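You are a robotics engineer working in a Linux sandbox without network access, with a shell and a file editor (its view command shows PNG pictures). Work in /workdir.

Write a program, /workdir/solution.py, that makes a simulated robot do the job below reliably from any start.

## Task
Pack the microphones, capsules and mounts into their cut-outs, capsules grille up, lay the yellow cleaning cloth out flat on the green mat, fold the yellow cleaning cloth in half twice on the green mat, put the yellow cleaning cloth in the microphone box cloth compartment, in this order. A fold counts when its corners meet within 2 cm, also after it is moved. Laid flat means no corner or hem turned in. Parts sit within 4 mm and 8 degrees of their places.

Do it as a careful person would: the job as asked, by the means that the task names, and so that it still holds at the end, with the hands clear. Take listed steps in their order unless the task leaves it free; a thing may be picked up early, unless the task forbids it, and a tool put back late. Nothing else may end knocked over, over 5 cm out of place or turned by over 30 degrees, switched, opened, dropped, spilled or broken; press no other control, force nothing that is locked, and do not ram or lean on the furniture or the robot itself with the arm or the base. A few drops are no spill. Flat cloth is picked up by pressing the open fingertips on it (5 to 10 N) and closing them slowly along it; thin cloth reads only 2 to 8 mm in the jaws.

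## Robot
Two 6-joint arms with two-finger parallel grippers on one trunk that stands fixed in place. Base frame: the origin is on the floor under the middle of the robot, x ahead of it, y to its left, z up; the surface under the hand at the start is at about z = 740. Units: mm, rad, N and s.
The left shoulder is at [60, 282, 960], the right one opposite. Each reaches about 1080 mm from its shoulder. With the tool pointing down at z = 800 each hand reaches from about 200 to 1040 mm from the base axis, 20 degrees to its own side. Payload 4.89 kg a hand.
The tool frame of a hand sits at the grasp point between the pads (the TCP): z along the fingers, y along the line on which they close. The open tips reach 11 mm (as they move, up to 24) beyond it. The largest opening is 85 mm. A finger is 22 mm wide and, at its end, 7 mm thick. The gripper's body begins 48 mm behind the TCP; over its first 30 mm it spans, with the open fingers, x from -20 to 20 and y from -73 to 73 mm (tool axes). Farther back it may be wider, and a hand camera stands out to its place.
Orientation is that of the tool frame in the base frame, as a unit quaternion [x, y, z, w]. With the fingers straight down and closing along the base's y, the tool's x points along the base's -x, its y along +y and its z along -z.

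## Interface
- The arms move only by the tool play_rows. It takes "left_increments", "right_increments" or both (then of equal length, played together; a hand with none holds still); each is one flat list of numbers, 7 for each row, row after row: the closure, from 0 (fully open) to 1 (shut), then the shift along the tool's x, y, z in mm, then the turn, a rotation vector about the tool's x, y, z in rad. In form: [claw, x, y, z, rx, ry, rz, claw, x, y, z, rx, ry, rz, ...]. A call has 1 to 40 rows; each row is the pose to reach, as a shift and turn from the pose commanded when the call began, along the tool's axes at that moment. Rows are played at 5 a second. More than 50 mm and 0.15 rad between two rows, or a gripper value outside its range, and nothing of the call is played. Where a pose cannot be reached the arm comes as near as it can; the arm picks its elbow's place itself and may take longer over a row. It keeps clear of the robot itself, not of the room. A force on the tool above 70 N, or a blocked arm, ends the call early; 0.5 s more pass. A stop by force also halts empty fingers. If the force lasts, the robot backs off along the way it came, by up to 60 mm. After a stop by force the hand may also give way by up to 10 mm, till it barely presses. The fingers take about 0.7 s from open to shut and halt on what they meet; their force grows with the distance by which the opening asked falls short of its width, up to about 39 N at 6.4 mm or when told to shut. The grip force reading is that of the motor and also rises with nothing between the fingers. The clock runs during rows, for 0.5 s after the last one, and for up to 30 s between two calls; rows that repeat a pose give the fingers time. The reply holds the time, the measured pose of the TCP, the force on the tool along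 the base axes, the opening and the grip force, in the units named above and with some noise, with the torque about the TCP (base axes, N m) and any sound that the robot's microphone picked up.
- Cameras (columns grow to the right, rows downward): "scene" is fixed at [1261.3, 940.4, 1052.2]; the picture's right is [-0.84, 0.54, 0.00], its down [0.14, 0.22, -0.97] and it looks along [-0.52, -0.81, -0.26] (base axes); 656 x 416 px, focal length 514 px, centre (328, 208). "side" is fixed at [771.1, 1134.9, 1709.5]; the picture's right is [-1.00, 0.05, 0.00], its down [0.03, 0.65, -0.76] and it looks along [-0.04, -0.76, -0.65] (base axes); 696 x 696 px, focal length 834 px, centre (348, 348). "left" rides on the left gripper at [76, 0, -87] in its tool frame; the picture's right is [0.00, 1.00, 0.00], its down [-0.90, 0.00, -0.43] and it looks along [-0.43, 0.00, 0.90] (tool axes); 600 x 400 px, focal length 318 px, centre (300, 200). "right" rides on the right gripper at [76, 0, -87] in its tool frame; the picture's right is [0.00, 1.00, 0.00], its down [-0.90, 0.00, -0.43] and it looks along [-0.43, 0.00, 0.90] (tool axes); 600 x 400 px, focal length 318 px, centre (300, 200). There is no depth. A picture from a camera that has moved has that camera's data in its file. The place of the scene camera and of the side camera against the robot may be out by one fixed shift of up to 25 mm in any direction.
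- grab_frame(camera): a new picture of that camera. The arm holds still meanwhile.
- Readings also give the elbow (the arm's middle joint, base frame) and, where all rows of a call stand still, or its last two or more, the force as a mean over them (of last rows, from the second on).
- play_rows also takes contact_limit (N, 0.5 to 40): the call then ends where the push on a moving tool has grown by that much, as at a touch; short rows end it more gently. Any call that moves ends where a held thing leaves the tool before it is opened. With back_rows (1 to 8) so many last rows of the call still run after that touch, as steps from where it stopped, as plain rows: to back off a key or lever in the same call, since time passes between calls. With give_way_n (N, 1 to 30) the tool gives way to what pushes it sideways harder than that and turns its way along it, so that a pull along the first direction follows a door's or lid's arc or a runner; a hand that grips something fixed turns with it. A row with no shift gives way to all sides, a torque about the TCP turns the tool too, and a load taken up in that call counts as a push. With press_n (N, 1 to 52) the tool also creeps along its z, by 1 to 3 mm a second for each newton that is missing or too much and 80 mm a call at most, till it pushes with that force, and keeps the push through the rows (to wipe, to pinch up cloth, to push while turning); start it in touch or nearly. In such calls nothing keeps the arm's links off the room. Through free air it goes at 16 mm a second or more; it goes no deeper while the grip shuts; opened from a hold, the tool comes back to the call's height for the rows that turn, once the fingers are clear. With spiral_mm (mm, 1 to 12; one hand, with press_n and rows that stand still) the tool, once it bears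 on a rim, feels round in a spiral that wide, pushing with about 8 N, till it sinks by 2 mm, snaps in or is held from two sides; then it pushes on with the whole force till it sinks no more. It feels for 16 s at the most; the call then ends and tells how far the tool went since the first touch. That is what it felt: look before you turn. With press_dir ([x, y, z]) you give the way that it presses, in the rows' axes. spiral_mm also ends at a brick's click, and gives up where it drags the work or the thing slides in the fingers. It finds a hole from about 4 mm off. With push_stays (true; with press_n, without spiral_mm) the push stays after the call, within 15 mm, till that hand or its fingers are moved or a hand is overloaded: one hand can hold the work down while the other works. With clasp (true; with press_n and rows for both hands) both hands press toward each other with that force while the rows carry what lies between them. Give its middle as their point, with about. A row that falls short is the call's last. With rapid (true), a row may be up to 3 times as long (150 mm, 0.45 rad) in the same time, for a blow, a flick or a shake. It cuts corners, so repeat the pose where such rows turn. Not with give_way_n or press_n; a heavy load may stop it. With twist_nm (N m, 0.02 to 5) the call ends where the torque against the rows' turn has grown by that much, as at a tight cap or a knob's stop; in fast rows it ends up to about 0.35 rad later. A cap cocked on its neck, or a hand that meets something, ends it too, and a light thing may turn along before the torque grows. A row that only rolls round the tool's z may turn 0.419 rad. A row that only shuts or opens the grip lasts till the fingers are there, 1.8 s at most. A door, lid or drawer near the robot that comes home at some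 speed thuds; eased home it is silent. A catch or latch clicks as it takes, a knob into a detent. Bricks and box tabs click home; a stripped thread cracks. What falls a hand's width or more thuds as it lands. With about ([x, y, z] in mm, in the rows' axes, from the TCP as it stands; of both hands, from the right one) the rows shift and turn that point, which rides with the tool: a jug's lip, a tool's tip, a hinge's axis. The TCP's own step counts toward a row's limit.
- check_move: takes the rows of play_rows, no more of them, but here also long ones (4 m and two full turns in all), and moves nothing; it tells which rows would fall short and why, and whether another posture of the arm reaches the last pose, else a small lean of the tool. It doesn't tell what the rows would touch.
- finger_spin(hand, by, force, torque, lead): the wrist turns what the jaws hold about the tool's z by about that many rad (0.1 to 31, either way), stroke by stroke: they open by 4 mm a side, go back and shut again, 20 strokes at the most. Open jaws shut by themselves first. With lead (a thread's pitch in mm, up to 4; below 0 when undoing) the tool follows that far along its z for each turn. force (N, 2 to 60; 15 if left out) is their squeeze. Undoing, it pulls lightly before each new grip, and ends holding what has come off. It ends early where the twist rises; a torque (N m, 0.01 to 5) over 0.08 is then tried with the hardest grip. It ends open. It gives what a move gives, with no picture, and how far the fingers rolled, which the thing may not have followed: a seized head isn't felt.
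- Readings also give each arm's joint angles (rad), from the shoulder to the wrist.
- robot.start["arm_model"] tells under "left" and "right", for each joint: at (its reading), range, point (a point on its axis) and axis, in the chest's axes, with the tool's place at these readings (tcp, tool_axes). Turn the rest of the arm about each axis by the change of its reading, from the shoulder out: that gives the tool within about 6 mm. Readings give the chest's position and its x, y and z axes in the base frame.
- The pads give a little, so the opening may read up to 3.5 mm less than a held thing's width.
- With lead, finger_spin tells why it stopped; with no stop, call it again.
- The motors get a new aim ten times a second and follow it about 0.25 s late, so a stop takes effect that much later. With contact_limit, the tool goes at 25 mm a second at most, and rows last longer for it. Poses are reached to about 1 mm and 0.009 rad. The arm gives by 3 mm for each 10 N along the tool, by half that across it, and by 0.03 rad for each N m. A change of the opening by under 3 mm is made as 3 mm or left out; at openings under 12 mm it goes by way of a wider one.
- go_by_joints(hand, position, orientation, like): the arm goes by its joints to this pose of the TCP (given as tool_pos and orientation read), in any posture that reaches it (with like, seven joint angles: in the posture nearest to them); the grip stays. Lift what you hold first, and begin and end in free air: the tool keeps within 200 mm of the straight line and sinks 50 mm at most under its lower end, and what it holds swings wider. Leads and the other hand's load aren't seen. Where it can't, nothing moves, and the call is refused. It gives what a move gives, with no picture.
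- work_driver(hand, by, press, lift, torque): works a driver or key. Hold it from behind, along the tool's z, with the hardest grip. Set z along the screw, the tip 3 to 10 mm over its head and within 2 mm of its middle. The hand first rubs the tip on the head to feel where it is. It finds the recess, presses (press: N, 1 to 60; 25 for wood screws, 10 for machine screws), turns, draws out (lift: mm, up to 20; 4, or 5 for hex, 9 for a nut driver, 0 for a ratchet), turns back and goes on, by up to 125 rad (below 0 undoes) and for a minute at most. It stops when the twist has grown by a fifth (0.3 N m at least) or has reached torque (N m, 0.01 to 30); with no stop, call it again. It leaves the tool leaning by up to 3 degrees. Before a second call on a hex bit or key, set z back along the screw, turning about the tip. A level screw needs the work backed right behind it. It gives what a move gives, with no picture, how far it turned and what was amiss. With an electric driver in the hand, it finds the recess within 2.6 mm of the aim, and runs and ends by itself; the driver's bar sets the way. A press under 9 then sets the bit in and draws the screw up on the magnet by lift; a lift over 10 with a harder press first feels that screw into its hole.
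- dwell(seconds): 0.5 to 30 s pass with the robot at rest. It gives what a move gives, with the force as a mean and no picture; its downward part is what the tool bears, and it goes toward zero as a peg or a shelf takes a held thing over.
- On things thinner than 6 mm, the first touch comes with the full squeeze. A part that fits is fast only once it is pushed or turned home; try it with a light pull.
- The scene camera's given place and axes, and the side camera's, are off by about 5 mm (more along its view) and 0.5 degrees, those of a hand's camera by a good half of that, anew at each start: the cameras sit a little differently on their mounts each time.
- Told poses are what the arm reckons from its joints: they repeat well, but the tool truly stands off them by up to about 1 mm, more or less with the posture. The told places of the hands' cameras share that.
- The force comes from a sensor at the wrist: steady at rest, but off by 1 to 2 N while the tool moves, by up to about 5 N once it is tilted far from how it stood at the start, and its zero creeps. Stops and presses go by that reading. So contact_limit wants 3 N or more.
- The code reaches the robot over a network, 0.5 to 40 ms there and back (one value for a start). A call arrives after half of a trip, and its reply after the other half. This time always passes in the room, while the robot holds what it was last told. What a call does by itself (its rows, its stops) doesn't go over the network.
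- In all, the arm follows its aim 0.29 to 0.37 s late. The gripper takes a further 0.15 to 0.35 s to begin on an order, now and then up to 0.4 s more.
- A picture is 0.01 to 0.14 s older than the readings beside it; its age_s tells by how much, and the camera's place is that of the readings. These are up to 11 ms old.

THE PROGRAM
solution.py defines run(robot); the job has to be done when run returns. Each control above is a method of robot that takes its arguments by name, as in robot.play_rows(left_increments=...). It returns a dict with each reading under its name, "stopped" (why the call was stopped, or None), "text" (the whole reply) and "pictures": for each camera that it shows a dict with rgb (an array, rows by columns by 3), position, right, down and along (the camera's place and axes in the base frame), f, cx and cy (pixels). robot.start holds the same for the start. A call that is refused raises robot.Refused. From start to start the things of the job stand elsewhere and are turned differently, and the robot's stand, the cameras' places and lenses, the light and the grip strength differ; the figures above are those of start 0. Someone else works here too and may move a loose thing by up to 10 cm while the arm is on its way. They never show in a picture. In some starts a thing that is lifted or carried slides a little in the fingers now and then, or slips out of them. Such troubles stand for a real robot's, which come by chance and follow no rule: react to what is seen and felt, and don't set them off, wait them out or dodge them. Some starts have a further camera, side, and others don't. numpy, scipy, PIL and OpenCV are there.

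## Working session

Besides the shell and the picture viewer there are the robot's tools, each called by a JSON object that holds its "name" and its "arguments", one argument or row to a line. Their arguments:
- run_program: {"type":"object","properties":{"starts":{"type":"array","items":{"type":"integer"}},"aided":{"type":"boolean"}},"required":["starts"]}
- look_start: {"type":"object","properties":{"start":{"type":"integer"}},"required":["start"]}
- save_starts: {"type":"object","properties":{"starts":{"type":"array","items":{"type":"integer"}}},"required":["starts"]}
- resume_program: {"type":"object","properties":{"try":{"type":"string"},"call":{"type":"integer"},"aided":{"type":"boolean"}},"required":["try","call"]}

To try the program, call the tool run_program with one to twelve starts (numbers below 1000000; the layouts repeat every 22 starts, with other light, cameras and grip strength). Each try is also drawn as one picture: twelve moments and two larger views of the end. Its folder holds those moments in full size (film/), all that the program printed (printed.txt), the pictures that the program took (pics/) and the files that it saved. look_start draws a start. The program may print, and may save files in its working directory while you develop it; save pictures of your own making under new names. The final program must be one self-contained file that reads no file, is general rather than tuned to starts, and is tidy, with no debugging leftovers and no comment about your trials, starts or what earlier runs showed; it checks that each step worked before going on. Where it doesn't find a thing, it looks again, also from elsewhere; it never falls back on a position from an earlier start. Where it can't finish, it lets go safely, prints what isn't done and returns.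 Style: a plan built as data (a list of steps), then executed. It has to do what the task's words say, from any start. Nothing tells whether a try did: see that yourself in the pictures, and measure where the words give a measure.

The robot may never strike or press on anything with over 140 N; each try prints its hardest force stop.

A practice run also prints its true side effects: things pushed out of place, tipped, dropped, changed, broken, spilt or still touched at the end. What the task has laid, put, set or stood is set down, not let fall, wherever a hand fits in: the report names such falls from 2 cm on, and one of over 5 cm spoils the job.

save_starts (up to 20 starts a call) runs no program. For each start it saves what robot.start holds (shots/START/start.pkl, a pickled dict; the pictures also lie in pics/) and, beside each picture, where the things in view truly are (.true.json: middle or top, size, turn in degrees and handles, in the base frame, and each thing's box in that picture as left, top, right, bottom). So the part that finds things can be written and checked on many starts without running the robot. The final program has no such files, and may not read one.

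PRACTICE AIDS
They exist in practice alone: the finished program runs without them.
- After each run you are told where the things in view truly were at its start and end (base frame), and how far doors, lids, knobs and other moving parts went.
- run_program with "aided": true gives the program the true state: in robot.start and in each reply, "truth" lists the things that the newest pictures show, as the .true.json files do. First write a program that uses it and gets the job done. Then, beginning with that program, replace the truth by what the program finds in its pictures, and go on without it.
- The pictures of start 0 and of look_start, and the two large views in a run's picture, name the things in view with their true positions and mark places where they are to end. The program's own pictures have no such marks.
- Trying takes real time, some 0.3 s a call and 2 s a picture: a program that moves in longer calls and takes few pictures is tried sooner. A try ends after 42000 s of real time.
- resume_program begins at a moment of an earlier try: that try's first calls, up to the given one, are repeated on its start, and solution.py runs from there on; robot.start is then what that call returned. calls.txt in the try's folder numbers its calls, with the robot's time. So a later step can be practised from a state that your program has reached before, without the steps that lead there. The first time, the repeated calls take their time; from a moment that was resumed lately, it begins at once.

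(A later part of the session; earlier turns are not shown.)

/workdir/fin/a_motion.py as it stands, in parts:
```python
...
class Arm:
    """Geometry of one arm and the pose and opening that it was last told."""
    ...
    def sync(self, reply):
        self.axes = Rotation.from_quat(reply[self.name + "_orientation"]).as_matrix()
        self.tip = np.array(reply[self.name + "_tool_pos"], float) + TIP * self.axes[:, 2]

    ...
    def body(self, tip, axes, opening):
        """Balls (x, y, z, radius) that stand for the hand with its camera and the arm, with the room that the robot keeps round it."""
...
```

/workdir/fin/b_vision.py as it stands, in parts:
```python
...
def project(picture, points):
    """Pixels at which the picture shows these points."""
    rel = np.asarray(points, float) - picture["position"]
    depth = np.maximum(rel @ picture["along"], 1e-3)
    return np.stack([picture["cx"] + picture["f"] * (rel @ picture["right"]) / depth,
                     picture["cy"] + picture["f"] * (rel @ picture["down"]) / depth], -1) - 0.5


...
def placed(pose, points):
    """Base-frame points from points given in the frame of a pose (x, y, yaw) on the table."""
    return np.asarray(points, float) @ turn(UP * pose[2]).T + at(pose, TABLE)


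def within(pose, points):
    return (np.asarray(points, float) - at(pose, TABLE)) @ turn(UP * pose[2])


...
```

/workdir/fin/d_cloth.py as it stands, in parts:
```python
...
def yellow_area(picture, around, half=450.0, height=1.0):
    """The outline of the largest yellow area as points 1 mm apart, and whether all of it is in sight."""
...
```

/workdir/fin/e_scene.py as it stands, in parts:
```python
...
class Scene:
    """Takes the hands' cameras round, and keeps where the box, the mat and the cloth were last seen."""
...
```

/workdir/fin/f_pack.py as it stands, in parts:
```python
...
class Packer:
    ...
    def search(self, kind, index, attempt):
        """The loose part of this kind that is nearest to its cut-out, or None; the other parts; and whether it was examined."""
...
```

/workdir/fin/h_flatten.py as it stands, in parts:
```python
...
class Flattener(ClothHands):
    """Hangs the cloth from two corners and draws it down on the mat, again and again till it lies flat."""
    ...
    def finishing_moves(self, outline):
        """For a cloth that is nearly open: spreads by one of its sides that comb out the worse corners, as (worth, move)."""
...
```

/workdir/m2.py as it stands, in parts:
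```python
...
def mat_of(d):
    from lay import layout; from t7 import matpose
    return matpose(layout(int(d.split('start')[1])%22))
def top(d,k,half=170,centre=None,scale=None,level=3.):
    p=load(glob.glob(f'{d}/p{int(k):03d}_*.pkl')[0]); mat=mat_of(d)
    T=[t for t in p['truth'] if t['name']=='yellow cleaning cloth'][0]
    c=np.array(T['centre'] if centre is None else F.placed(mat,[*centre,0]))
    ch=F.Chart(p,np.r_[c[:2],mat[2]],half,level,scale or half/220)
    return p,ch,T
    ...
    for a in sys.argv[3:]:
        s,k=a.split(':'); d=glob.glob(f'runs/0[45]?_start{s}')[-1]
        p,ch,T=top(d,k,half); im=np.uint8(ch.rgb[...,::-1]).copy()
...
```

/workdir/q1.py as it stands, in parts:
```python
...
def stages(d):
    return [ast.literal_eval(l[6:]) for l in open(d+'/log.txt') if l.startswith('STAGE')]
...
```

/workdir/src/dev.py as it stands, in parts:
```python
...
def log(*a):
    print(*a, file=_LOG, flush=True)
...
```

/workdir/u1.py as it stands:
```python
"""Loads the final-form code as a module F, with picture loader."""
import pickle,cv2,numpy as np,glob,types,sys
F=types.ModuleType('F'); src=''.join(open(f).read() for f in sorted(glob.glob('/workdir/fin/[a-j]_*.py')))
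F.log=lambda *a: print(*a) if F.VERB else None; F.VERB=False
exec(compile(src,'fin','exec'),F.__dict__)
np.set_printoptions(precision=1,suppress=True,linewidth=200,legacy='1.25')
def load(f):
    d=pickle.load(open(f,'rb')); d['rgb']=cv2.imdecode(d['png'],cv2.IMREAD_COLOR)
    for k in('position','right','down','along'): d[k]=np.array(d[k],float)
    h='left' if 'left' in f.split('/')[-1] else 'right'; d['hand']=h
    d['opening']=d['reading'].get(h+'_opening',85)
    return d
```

```bash
cd /workdir; grep -h EARLY runs/050_start4401/log.txt | cut -c1-1400; echo; grep -B3 -A3 EARLY runs/050_start4401/log.txt | grep -v ^EARLY | cut -c1-220; echo; grep -E "^(STAGE|SPREAD|DRAW|FETCH|LOST|WIDTH|PINCH)" runs/050_start4412/log.txt | sed -E "s/STAGE.*'pic': ([0-9]+), 't': ([0-9.]+).*'open': ([0-9.]+).*'area': ([0-9.]+).*/== p\1 t=\2 open \3 area \4/" | tr -d "'" | cut -c1-130; grep -B4 -A14 "^LOST the left" runs/050_start4412/log.txt | cut -c1-1500
```

```text
EARLY time: 149.9 | left_tool_pos: [992.8, 346.8, 764.9] | left_orientation: [0.445, 0.895, 0.006, 0.021] | left_force: [1.2, -1.5, 4.0] | left_ft_torque: [0.03, 0.09, 0.04] | left_opening: 42.8 | left_grip_force: 1.0 | left_joint angles: [-0.068, 1.51, 0.0, 0.017, 1.571, 1.56, -0.99] | left_elbow: [483.9, 442.3, 985.9] | left hand out of reach, approached as far as the arm can: row 11 (row 11: joint 3 at its end (1 is at the shoulder); short by 3.0 mm and 0.0 rad) | right_tool_pos: [807.0, 167.5, 763.9] | right_orientation: [0.073, 0.991, 0.077, 0.081] | right_force: [0.1, 0.5, 0.4] | right_ft_torque: [0.06, -0.02, -0.01] | right_opening: 44.1 | right_grip_force: 0.3 | right_joint angles: [0.515, 1.297, 0.0, 0.524, 2.042, 1.534, 0.667] | right_elbow: [413.0, -212.1, 1074.9] | left joints allow a turn about the tool's z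 of: [1.92, -4.014] | right joints allow a turn about the tool's z of: [2.269, -3.665] | chest position: [-0.2, -0.1, 960.1] | chest axes: [[1.0, 0.0, 0.0002], [0.0, 1.0, 0.0001], [-0.0002, -0.0001, 1.0]]

  #58 t=144.4 n=27 l [959.4, 357.0, 790.8] F[0.0, -0.5, -0.7] o7.2 g20.2 r [788.3, 208.8, 793.3] F[0.6, 0.1, -1.7] o2.5 g13.7
  #59 t=145.7 n=3 l [963.7, 323.1, 767.7] F[0.1, 0.3, 2.4] o7.2 g19.3 r [811.9, 212.8, 770.7] F[-0.5, 0.3, -1.9] o2.5 g13.4
  #60 t=147.1 n=4 l [979.1, 335.3, 768.0] F[-1.0, -1.5, 1.7] o7.2 g19.6 r [809.2, 187.5, 769.9] F[0.7, 1.1, -0.2] o2.5 g13.7
  #61 t=149.9 n=15 l [992.8, 346.8, 764.9] F[1.2, -1.5, 4.0] o42.8 g1.0 r [807.0, 167.5, 763.9] F[0.1, 0.5, 0.4] o44.1 g0.3
  #62 t=151.4 n=4 l [993.2, 346.7, 832.1] F[1.2, 0.1, -0.3] o55.7 g0.0 r [807.6, 167.9, 832.1] F[0.5, -0.7, -1.6] o56.0 g0.1
  #63 t=155.9 n=19 l [783.7, 353.4, 1186.2] F[0.3, -0.6, 0.1] o85.1 g0.1 r [398.6, -375.3, 1063.4] F[0.2, 0.3, -0.7] o84.0 g0.0

== p18 t=74.4 open 0.23 area 0.24
DRAW [-147.0, 391.0] 0.58 False
PINCH 0 1 {left: (1.6, 27.4, 20)}
== p19 t=119.2 open 0.41 area 0.418
SPREAD 1 -11 [([56.0, 64.0], 0.58, 45), ([90.0, -115.0], 0.5, -45)]
PINCH 0 1 {left: (1.9, 28.1, 0), right: (2.9, 28.3, 24)}
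WIDTH 127 [1.9, 2.9]
== p20 t=158.9 open 0.57 area 0.597
SPREAD -1 -7 [([-155.0, 14.0], 0.99, -45), ([-138.0, -122.0], 0.03, -22)]
PINCH 0 1 {left: (1.9, 30.3, 0), right: (1.2, 26.8, 24)}
WIDTH 98 [1.9, 1.2]
== p21 t=197.6 open 0.73 area 0.76
SPREAD 1 -14 [([84.0, 26.0], 0.52, 45), ([134.0, -171.0], 0.0, -45)]
PINCH 0 1 {left: (1.9, 25.2, 0), right: (0.0, 12.9, 24)}
PINCH 1 1 {right: (1.6, 28.9, 24)}
WIDTH 156 [1.9, 1.6]
== p22 t=256.2 open 0.87 area 0.904
SPREAD 1 93 [([115.0, -222.0], 0.0, 45), ([-174.0, -206.0], 0.61, -45)]
PINCH 0 1 {left: (2.4, 25.1, 0), right: (1.9, 22.7, 24)}
WIDTH 216 [2.4, 1.6]
== p23 t=296.4 open 0.86 area 0.904
SPREAD 1 94 [([128.0, -188.0], 0.98, 22), ([-144.0, -171.0], 0.03, -45)]
PINCH 0 1 {left: (1.6, 16.6, 0), right: (1.6, 30.8, 24)}
WIDTH 246 [1.6, 1.6]
== p24 t=343.9 open 0.9 area 0.95
SPREAD 1 83 [([129.0, -148.0], 0.96, 45), ([-156.0, -182.0], 0.51, -45)]
PINCH 0 1 {left: (0.8, 23.8, 0), right: (1.9, 32.6, 24)}
LOST stopped in row 16 (left hand): the held thing left the tool; the commanded pose is now the measured one [0.0, 1.9]
== p25 t=381.1 open 0.46 area 0.474
SPREAD 1 106 [([159.0, -224.0], 0.26, 22), ([-127.0, -144.0], 0.75, 22)]
PINCH 0 1 {left: (1.9, 21.8, 17), right: (2.4, 26.0, 25)}
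WIDTH 243 [1.9, 2.4]
LOST the left hand fell short [1.9, 2.4]
== p26 t=431.1 open 0.42 area 0.422
SPREAD 1 -74 [([-47.0, -54.0], 0.71, 45), ([155.0, -114.0], 0.23, 22)]
PINCH 0 1 {left: (2.9, 4.6, 0), right: (1.9, 28.0, 24)}
WIDTH 172 [2.9, 1.9]
== p27 t=471.6 open 0.37 area 0.383
SPREAD -1 -47 [([-86.0, 1.0], 0.57, -45), ([115.0, -184.0], 0.71, 45)]
PINCH 0 1 {left: (1.9, 26.6, 0), right: (1.9, 18.6, 17)}
WIDTH 214 [1.9, 1.9]
== p28 t=510.1 open 0.85 area 0.895
SPREAD 1 89 [([67.0, -183.0], 0.54, 45), ([-172.0, -187.0], 0.97, -45)]
PINCH 0 1 {left: (2.4, 25.8, 24), right: (1.9, 30.8, 7)}
WIDTH 167 [2.4, 1.9]
  #142 t=406.6 n=15 l [848.9, 500.3, 1097.3] F[-1.6, -1.4, 0.2] o1.9 g21.7 stopped in row 15 (left hand): the force on the tool changed by as much as was asked; the commanded pose now lies on the row's line, as far along as t
WIDTH 243 [1.9, 2.4]
EARLY time: 408.4 | left_tool_pos: [732.2, 610.6, 1081.2] | left_orientation: [0.849, -0.506, 0.13, 0.077] | left_force: [-1.4, -2.1, -0.5] | left_ft_torque: [0.01, 0.01, -0.03] | left_opening: 1.9 | left_grip_force: 21.1 | left_joint angles: [-0.576, 0.443, 0.0, 1.203, 1.621, 1.269, 1.487] | left_elbow: [217.0, 513.1, 1343.9] | right_tool_pos: [554.8, 426.0, 1082.9] | right_orientation: [0.058, 0.945, 0.178, 0.267] | right_force: [0.5, 2.2, -0.1] | right_ft_torque: [-0.11, -0.05, -0.1] | right_opening: 2.4 | right_grip_force: 26.0 | right_joint angles: [0.969, 1.079, 0.0, 0.344, 2.026, 1.833, 1.009] | right_elbow: [266.0, -107.0, 1161.0] | right hand out of reach, approached as far as the arm can: row 6 (row 6: the arm would meet the other arm; short by 6.0 mm and 0.0 rad) | left joints allow a turn about the tool's z of: [4.538, -1.571] | right joints allow a turn about the tool's z of: [1.92, -4.014] | chest position: [-0.1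, 0.1, 960.0] | chest axes: [[1.0, 0.0002, 0.0001], [-0.0002, 1.0, -0.0001], [-0.0001, 0.0001, 1.0]]
  #143 t=408.4 n=27 l [732.2, 610.6, 1081.2] F[-1.4, -2.1, -0.5] o1.9 g21.1 r [554.8, 426.0, 1082.9] F[0.5, 2.2, -0.1] o2.4 g26.0
LOST the left hand fell short [1.9, 2.4]
  #144 t=410.9 n=9 l [869.8, 470.9, 1081.3] F[-1.8, -1.1, -0.3] o1.9 g21.2 r [691.9, 287.4, 1083.6] F[0.2, 2.5, 0.2] o2.4 g25.9
  #145 t=412.3 n=1 r [692.2, 287.2, 1083.6] F[-1.2, 1.5, 0.4] o30.4 g0.0
  #146 t=413.1 n=1 r [692.2, 287.3, 1083.5] F[-1.2, 1.6, 0.4] o30.4 g0.3
  #147 t=417.7 n=20 l [870.1, 471.8, 1141.9] F[-0.4, 0.1, -1.0] o1.9 g22.2 r [399.6, -378.1, 1067.1] F[-0.7, 0.4, -0.1] o85.2 g0.1
  #148 t=423.2 n=24 l [670.6, 334.7, 773.4] F[0.2, 0.2, -0.2] o1.9 g20.7
  #149 t=424.4 n=1 l [670.8, 334.7, 773.3] F[0.2, 0.4, -0.5] o30.0 g0.0
  #150 t=425.6 n=3 l [671.0, 334.9, 863.2] F[-0.2, 1.0, -0.2] o30.0 g0.1
  #151 t=431.1 n=24 l [747.1, 277.2, 1186.4] F[0.0, -0.6, -1.1] o85.2 g0.1
  #152 pic p026 left [[818, 149, 743], [869, 155, 741], [623, 216, 750], [755, 321, 743]] 0.42 772.0
STAGE {'name': 'look', 'pic': 26, 't': 431.1, 'true': [[123.0, -160.0, 3.0], [155.0, -120.0, 1.0], [-62.0, -251.0, 10.0], [-44.0, -83.0, 3.0]], 'open': 0.42, 'top': 32.0, 'spread': 253.0, 'spread3': 254.0, 'area': 0.422, 'quad': [[-69.0, -253.0], [171.0, -132.0], [94.0, -43.0], [-140.0, -90.0]], 'gaps': [-0.0, 19.2, 1.1, 13.4]}
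SQUARE False 
SPREAD 1 -74 [([-47.0, -54.0], 0.71, 45), ([155.0, -114.0], 0.23, 22)]
  #153 t=439.1 n=21 l [751.5, 325.5, 766.2] F[0.4, 0.5, 0.3] o32.4 g0.0 r [843.4, 182.4, 768.9] F[-1.1, 0.5, 1.1] o31.9 g0.2
  #154 t=441.9 n=11 l [749.5, 315.2, 765.9] F[1.0, 2.1, 8.6] o10.8 g13.2 r [835.9, 190.6, 768.5] F[1.2, -0.5, 8.5] o6.8 g0.0
```

```bash
cd /workdir; cat > q2.py <<'E'
from u1 import *
import re,ast
from scipy.spatial.transform import Rotation
st=pickle.load(open('shots/0/start.pkl','rb'))
names=['f']*8+['body95','body135','back','cam','fl180','wrist266','w1','w2']+[f'fore{i}' for i in range(7)]+['elbow']+[f'upper{i}' for i in range(7)]
for f in sorted(glob.glob('runs/0[345]*/log.txt')):
    for l in open(f):
        if l.startswith('EARLY') and 'would meet' in l:
            d={k.strip():v for k,v in (x.split(': ',1) for x in l[6:].split(' | ') if ': ' in x)}
            try: r={k:ast.literal_eval(d[k]) for k in [h+s for h in F.HANDS for s in('_tool_pos','_orientation','_opening','_elbow')]}
            except Exception as e: print(f,'?'); continue
            B=[]
            for h in F.HANDS:
                a=F.Arm(h,st); a.sync(r); B.append(a.body(a.tip,a.axes,0.))
            D=np.linalg.norm(B[0][:,None,:3]-B[1][None,:,:3],axis=2)-B[0][:,None,3]-B[1][None,:,3]
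            o=np.dstack(np.unravel_index(np.argsort(D.ravel())[:3],D.shape))[0]
            print(f[5:18],d['time'],[(names[i],names[j],round(D[i,j])) for i,j in o],re.search(r'(\w+) hand out of reach',l)[1],re.search(r'short by [0-9.]+',l)[0],'elbow err',[round(np.linalg.norm(b[22,:3]-r[h+'_elbow'])) for b,h in zip(B,F.HANDS)],r['left_tool_pos'],r['right_tool_pos'],[round(57*np.hypot(*Rotation.from_quat(r[h+'_orientation']).as_matrix()[2,:2])) for h in F.HANDS])
E
python3 q2.py; grep -c "^SPREAD 1" runs/04[58]*/log.txt runs/050*/log.txt | awk -F: '{s+=$2} END{print s}'; grep -h "^LOST" runs/04[58]*/log.txt runs/050*/log.txt | cut -c1-70 | sed -E 's/row [0-9]+//' | sort | uniq -c
```

```text
040_start2201 13.2 [('upper0', 'wrist266', 9), ('upper1', 'w1', 13), ('upper2', 'w1', 25)] right short by 6.0 elbow err [7, 7] [727.2, 584.5, 1098.0] [544.5, 429.6, 1100.8] [0, 34]
040_start2201 30.7 [('upper0', 'wrist266', 20), ('upper1', 'w1', 21), ('upper2', 'w1', 33)] right short by 22.0 elbow err [8, 7] [729.1, 564.0, 1113.6] [583.9, 397.2, 1110.4] [0, 38]
045_start2267 475.8 [('upper0', 'wrist266', 11), ('upper1', 'w1', 20), ('upper1', 'wrist266', 25)] right short by 6.0 elbow err [7, 7] [744.4, 603.3, 1071.5] [553.4, 430.2, 1074.6] [0, 33]
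045_start2277 333.7 [('upper0', 'wrist266', 19), ('upper1', 'w1', 23), ('upper2', 'w1', 32)] right short by 22.0 elbow err [8, 7] [732.7, 603.5, 1072.9] [562.6, 411.5, 1078.2] [0, 33]
050_start4412 408.4 [('upper0', 'wrist266', 21), ('upper1', 'wrist266', 26), ('upper2', 'w1', 28)] right short by 6.0 elbow err [8, 8] [732.2, 610.6, 1081.2] [554.8, 426.0, 1082.9] [17, 35]
215
      1 LOST None [0.0, 2.0]
      5 LOST stopped in  (left hand): the held thing left the tool; the 
      4 LOST stopped in  (right hand): the held thing left the tool; the
      1 LOST stopped in  (right hand): the held thing left the tool; the 
      1 LOST the left hand fell short [1.6, 1.6]
      1 LOST the left hand fell short [1.9, 2.4]
      1 LOST the left hand fell short [2.1, 2.1]
      1 LOST the left hand fell short [2.8, 1.6]
```

```bash
cd /workdir; cat > q3.py <<'E'
"""plans chosen for the logged outlines, with a larger ball at the elbow's inner side"""
from m2 import *
from q1 import stages
from multiprocessing import Pool
import types
class Stop(Exception): pass
def one(d):
    n=int(d.split('start')[1])%22; st=pickle.load(open(f'shots/{n}/start.pkl','rb'))
    out=[]
    for s in [s for s in stages(d) if s['name']=='look' and s['area']>.85][:3]:
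        p=load(f"{d}/p{s['pic']:03d}_left.pkl"); row=[]
        for extra in (0,18):
            sc=F.Scene(types.SimpleNamespace(start=st)); sc.mat=mat_of(d); sc.edge=-214.
            b=[t for t in p['truth'] if t['name']=='microphone box']
            sc.box=np.r_[b[0]['centre'][:2],np.radians(b[0]['yaw'])] if b else np.r_[F.placed(sc.mat,[0,-420,0])[:2],sc.mat[2]]
            for a in sc.arms.values():
                a.sync(p['reading'])
                def body(t,ax,o,a=a):
                    B=F.Arm.body(a,t,ax,o); B[24,3]+=extra; return B
                a.body=body
            fl=F.Flattener(sc); o,_=F.yellow_area(p,F.placed(sc.mat,np.r_[np.mean(s['quad'],0),0])); fl.areas=[.9,.9]; fl.turned=False
            def pinch(g,*a): raise Stop(g)
            fl.pinch=pinch; r=[]
            for w,m in fl.finishing_moves(o)[:2]:
                try: m(); r.append(None)
                except Stop as e:
                    g=e.args[0]; r.append([round(57*np.hypot(*x[2,:2])) for h in F.HANDS for x in (g[h].axes,g[h].last_axes)]+[round(g[h].hold.cost,1) for h in F.HANDS])
            row.append(r)
        out.append(f"{d[-4:]} {s['pic']} "+(' same '+str([x is not None for x in row[0]]) if row[0]==row[1] else f'{row[0]} -> {row[1]}'))
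    return '\n'.join(out)
with Pool(2) as P:
    for r in P.imap(one,sorted(glob.glob('runs/050*'))): print(r,flush=True)
E
time OMP_NUM_THREADS=1 timeout 280 python3 q3.py
```

```text
4400 20  same [True, False]
4400 21  same [True, True]
4401 23  same [True, True]
4401 24  same [True, True]
4402 20 [[5, 0, 17, 17, 0.0, 0.5], [0, 0, 24, 25, 0.0, 0.0]] -> [[5, 0, 17, 17, 0.0, 0.7], [0, 0, 24, 25, 0.0, 0.0]]
4402 21  same [True, True]
4402 24  same [True, True]
4404 20  same [True, True]
4406 21  same [True, True]
4406 22  same [True, True]
4406 23  same [True, True]
4407 20  same [True, True]
4407 21  same [True, True]
4407 22  same [True, True]
4410 21  same [True, True]
4410 22  same [True, True]
4410 23  same [True, True]
4412 22  same [True, True]
4412 23  same [True, True]
4412 24  same [True, True]
4414 21  same [True, True]
4414 24  same [True, True]
4414 27  same [True, True]
4416 21  same [True, True]
4416 22  same [True, True]
4417 24  same [True, True]
4417 27  same [True, True]
4417 28  same [True, True]
4419 19  same [True, False]
4419 20  same [True, True]
real	2m44.179s
user	4m48.190s
sys	0m4.418s
```

```bash
cd /workdir; cat y10.py | head -30; cat > q4.py <<'E'
from m2 import *
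from scipy.spatial.transform import Rotation
ims=[]
for a in sys.argv[1:]:
    s,k=a.split(':'); d=glob.glob(f'runs/0[45]?_start{s}')[-1]; p=load(glob.glob(f'{d}/p{int(k):03d}_*.pkl')[0]); mat=mat_of(d)
    r=p['reading']; A=Rotation.from_quat(r['left_orientation']).as_matrix(); tip=F.within(mat,np.array(r['left_tool_pos'])+24*A[:,2])
    im=cv2.resize(p['rgb'][160:320,200:360,::-1],None,fx=3,fy=3,interpolation=cv2.INTER_CUBIC).copy()
    def poly(pts,col): cv2.polylines(im,[np.int32(((F.project(p,F.placed(mat,pts))-[200,160]+.5)*3).round())],True,col,1)
    y=tip[1]
    poly([(-227+u,y-8+v,-10) for u,v in((-5,-5),(5,-5),(5,5),(-5,5))],(255,0,0))
    poly([(-218,y+v,z) for v,z in((-20,-16),(10,-16),(10,-3),(-20,-3))],(0,0,255))
    cv2.putText(im,a+f' z{tip[2]:.0f}',(5,20),0,.6,(255,255,255),2); ims.append(im)
while len(ims)%4: ims.append(0*ims[0])
cv2.imwrite('v/a.jpg',np.vstack([np.hstack(ims[i:i+4]) for i in range(0,len(ims),4)]),[1,88])
E
grep -E "PEEK|EDGE" runs/048_start2305/log.txt | cut -c1-140 | tail -8; grep -h -m1 "PEEK gripped" runs/050*/log.txt | cut -c1-150
```

```text
from u1 import *
import re
for d in sorted(glob.glob('runs/048_*')):
    out=[]
    for l in open(d+'/log.txt'):
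        if l.startswith('mat '): mat=np.array([float(x) for x in re.findall(r'-?\d+\.?\d*',l)[:3]]); mat[2]=-np.pi/4
        if l.startswith('PEEK gripped'):
            p=load(glob.glob(f'{d}/p{int(l.split()[2]):03d}_*.pkl')[0]); r=p['reading']; ax=F.Rotation.from_quat(r['left_orientation']).as_matrix(); tip=F.within(mat,np.array(r['left_tool_pos'])+24*ax[:,2])
            if tip[2]>30: continue
            P=dict(p,position=p['position']+[0,0,9]); h=F.Chart(P,np.r_[F.placed(mat,[-227,tip[1]-8,0])[:2],mat[2]],5.,-10.,1.).hue
            out.append(np.percentile(h[...,1]-h[...,2],[10,60,90]).round(2).tolist())
    print(d,out)
EDGE [(1.9, 27.0), (2.4, 12.4)]
PEEK gripped 60 [[-230.0, -53.0, 17.0], [56.0, -44.0, 1.0], [54.0, -41.0, 10.0], [-231.0, -43.0, 19.0]] sp 287.0 [[-220.0, -53.0, 7.0], [-22
PEEK laid 61 [[-81.0, -53.0, 139.0], [56.0, -44.0, 1.0], [54.0, -41.0, 10.0], [-81.0, -43.0, 139.0]] sp 195.0 [[-81.0, -52.0, 124.0], [-81.0
PEEK gripped 63 [[-81.0, -53.0, 139.0], [56.0, -44.0, 1.0], [54.0, -41.0, 10.0], [-81.0, -43.0, 139.0]] sp 195.0 [[-81.0, -52.0, 124.0], [-8
PEEK laid 64 [[51.0, -56.0, 26.0], [55.0, -40.0, 1.0], [53.0, -41.0, 2.0], [51.0, -46.0, 25.0]] sp 30.0 [[45.0, -56.0, 12.0], [46.0, -181.0,
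EDGE [(2.4, 26.2), (4.1, 22.1)]
PEEK gripped 69 [[-238.0, -51.0, 25.0], [-239.0, -53.0, -18.0], [-231.0, -53.0, 17.0], [-238.0, -44.0, 25.0]] sp 44.0 [[-220.0, -54.0, 7.0],
PEEK laid 70 [[-105.0, -289.0, 44.0], [-48.0, -402.0, 8.0], [-101.0, -289.0, 34.0], [-105.0, -280.0, 44.0]] sp 139.0 [[-94.0, -292.0, 22.0],
PEEK gripped 24 [[-230.0, -42.0, 17.0], [-226.0, -46.0, 12.0], [62.0, -45.0, 1.0], [57.0, -44.0, 3.0]] sp 292.0 [[-220.0, -55.0, 7.0], [-221.0, -174.0
PEEK gripped 28 [[-228.0, -43.0, 16.0], [61.0, -62.0, 1.0], [54.0, -46.0, 1.0], [-231.0, -43.0, 19.0]] sp 293.0 [[-218.0, -51.0, 7.0], [-221.0, -175.0
PEEK gripped 34 [[-231.0, -44.0, 18.0], [-231.0, -47.0, 18.0], [59.0, -48.0, 12.0], [55.0, -48.0, 1.0]] sp 289.0 [[-219.0, -51.0, 7.0], [-221.0, -175.
PEEK gripped 23 [[-234.0, -43.0, 21.0], [-231.0, -45.0, 17.0], [59.0, -44.0, 1.0], [53.0, -44.0, 4.0]] sp 293.0 [[-220.0, -54.0, 7.0], [-221.0, -177.0
PEEK gripped 26 [[-234.0, -52.0, 20.0], [55.0, -35.0, 1.0], [58.0, -34.0, 1.0], [-229.0, -44.0, 17.0]] sp 293.0 [[-220.0, -53.0, 7.0], [-221.0, -178.0
PEEK gripped 30 [[62.0, -47.0, 1.0], [-224.0, -45.0, 13.0], [-229.0, -46.0, 17.0], [59.0, -57.0, 1.0]] sp 292.0 [[-220.0, -55.0, 7.0], [-221.0, -174.0
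PEEK gripped 30 [[61.0, -48.0, 1.0], [-227.0, -42.0, 13.0], [-232.0, -41.0, 18.0], [59.0, -51.0, 6.0]] sp 293.0 [[-221.0, -49.0, 7.0], [-222.0, -174.0
PEEK gripped 31 [[-233.0, -44.0, 20.0], [-231.0, -52.0, 17.0], [57.0, -45.0, 1.0], [52.0, -38.0, 2.0]] sp 290.0 [[-219.0, -57.0, 7.0], [-221.0, -178.0
PEEK gripped 25 [[-226.0, -44.0, 11.0], [-224.0, -48.0, -13.0], [60.0, -48.0, 2.0], [58.0, -44.0, 4.0]] sp 286.0 [[-221.0, -53.0, 7.0], [-222.0, -176.
PEEK gripped 32 [[59.0, -48.0, 1.0], [53.0, -56.0, 2.0], [-230.0, -47.0, 16.0], [-222.0, -50.0, 9.0]] sp 290.0 [[-221.0, -51.0, 7.0], [-222.0, -178.0,
PEEK gripped 23 [[-231.0, -48.0, 17.0], [-226.0, -50.0, 12.0], [62.0, -48.0, 1.0], [50.0, -51.0, 15.0]] sp 292.0 [[-219.0, -53.0, 7.0], [-221.0, -177.
```

```bash
cd /workdir; python3 q4.py 4416:25 2305:69 4417:32 4407:30 4400:24 4410:30 4401:42 4416:39 4407:44 4404:37 4419:37 4414:45
```

```text
(no output)
```

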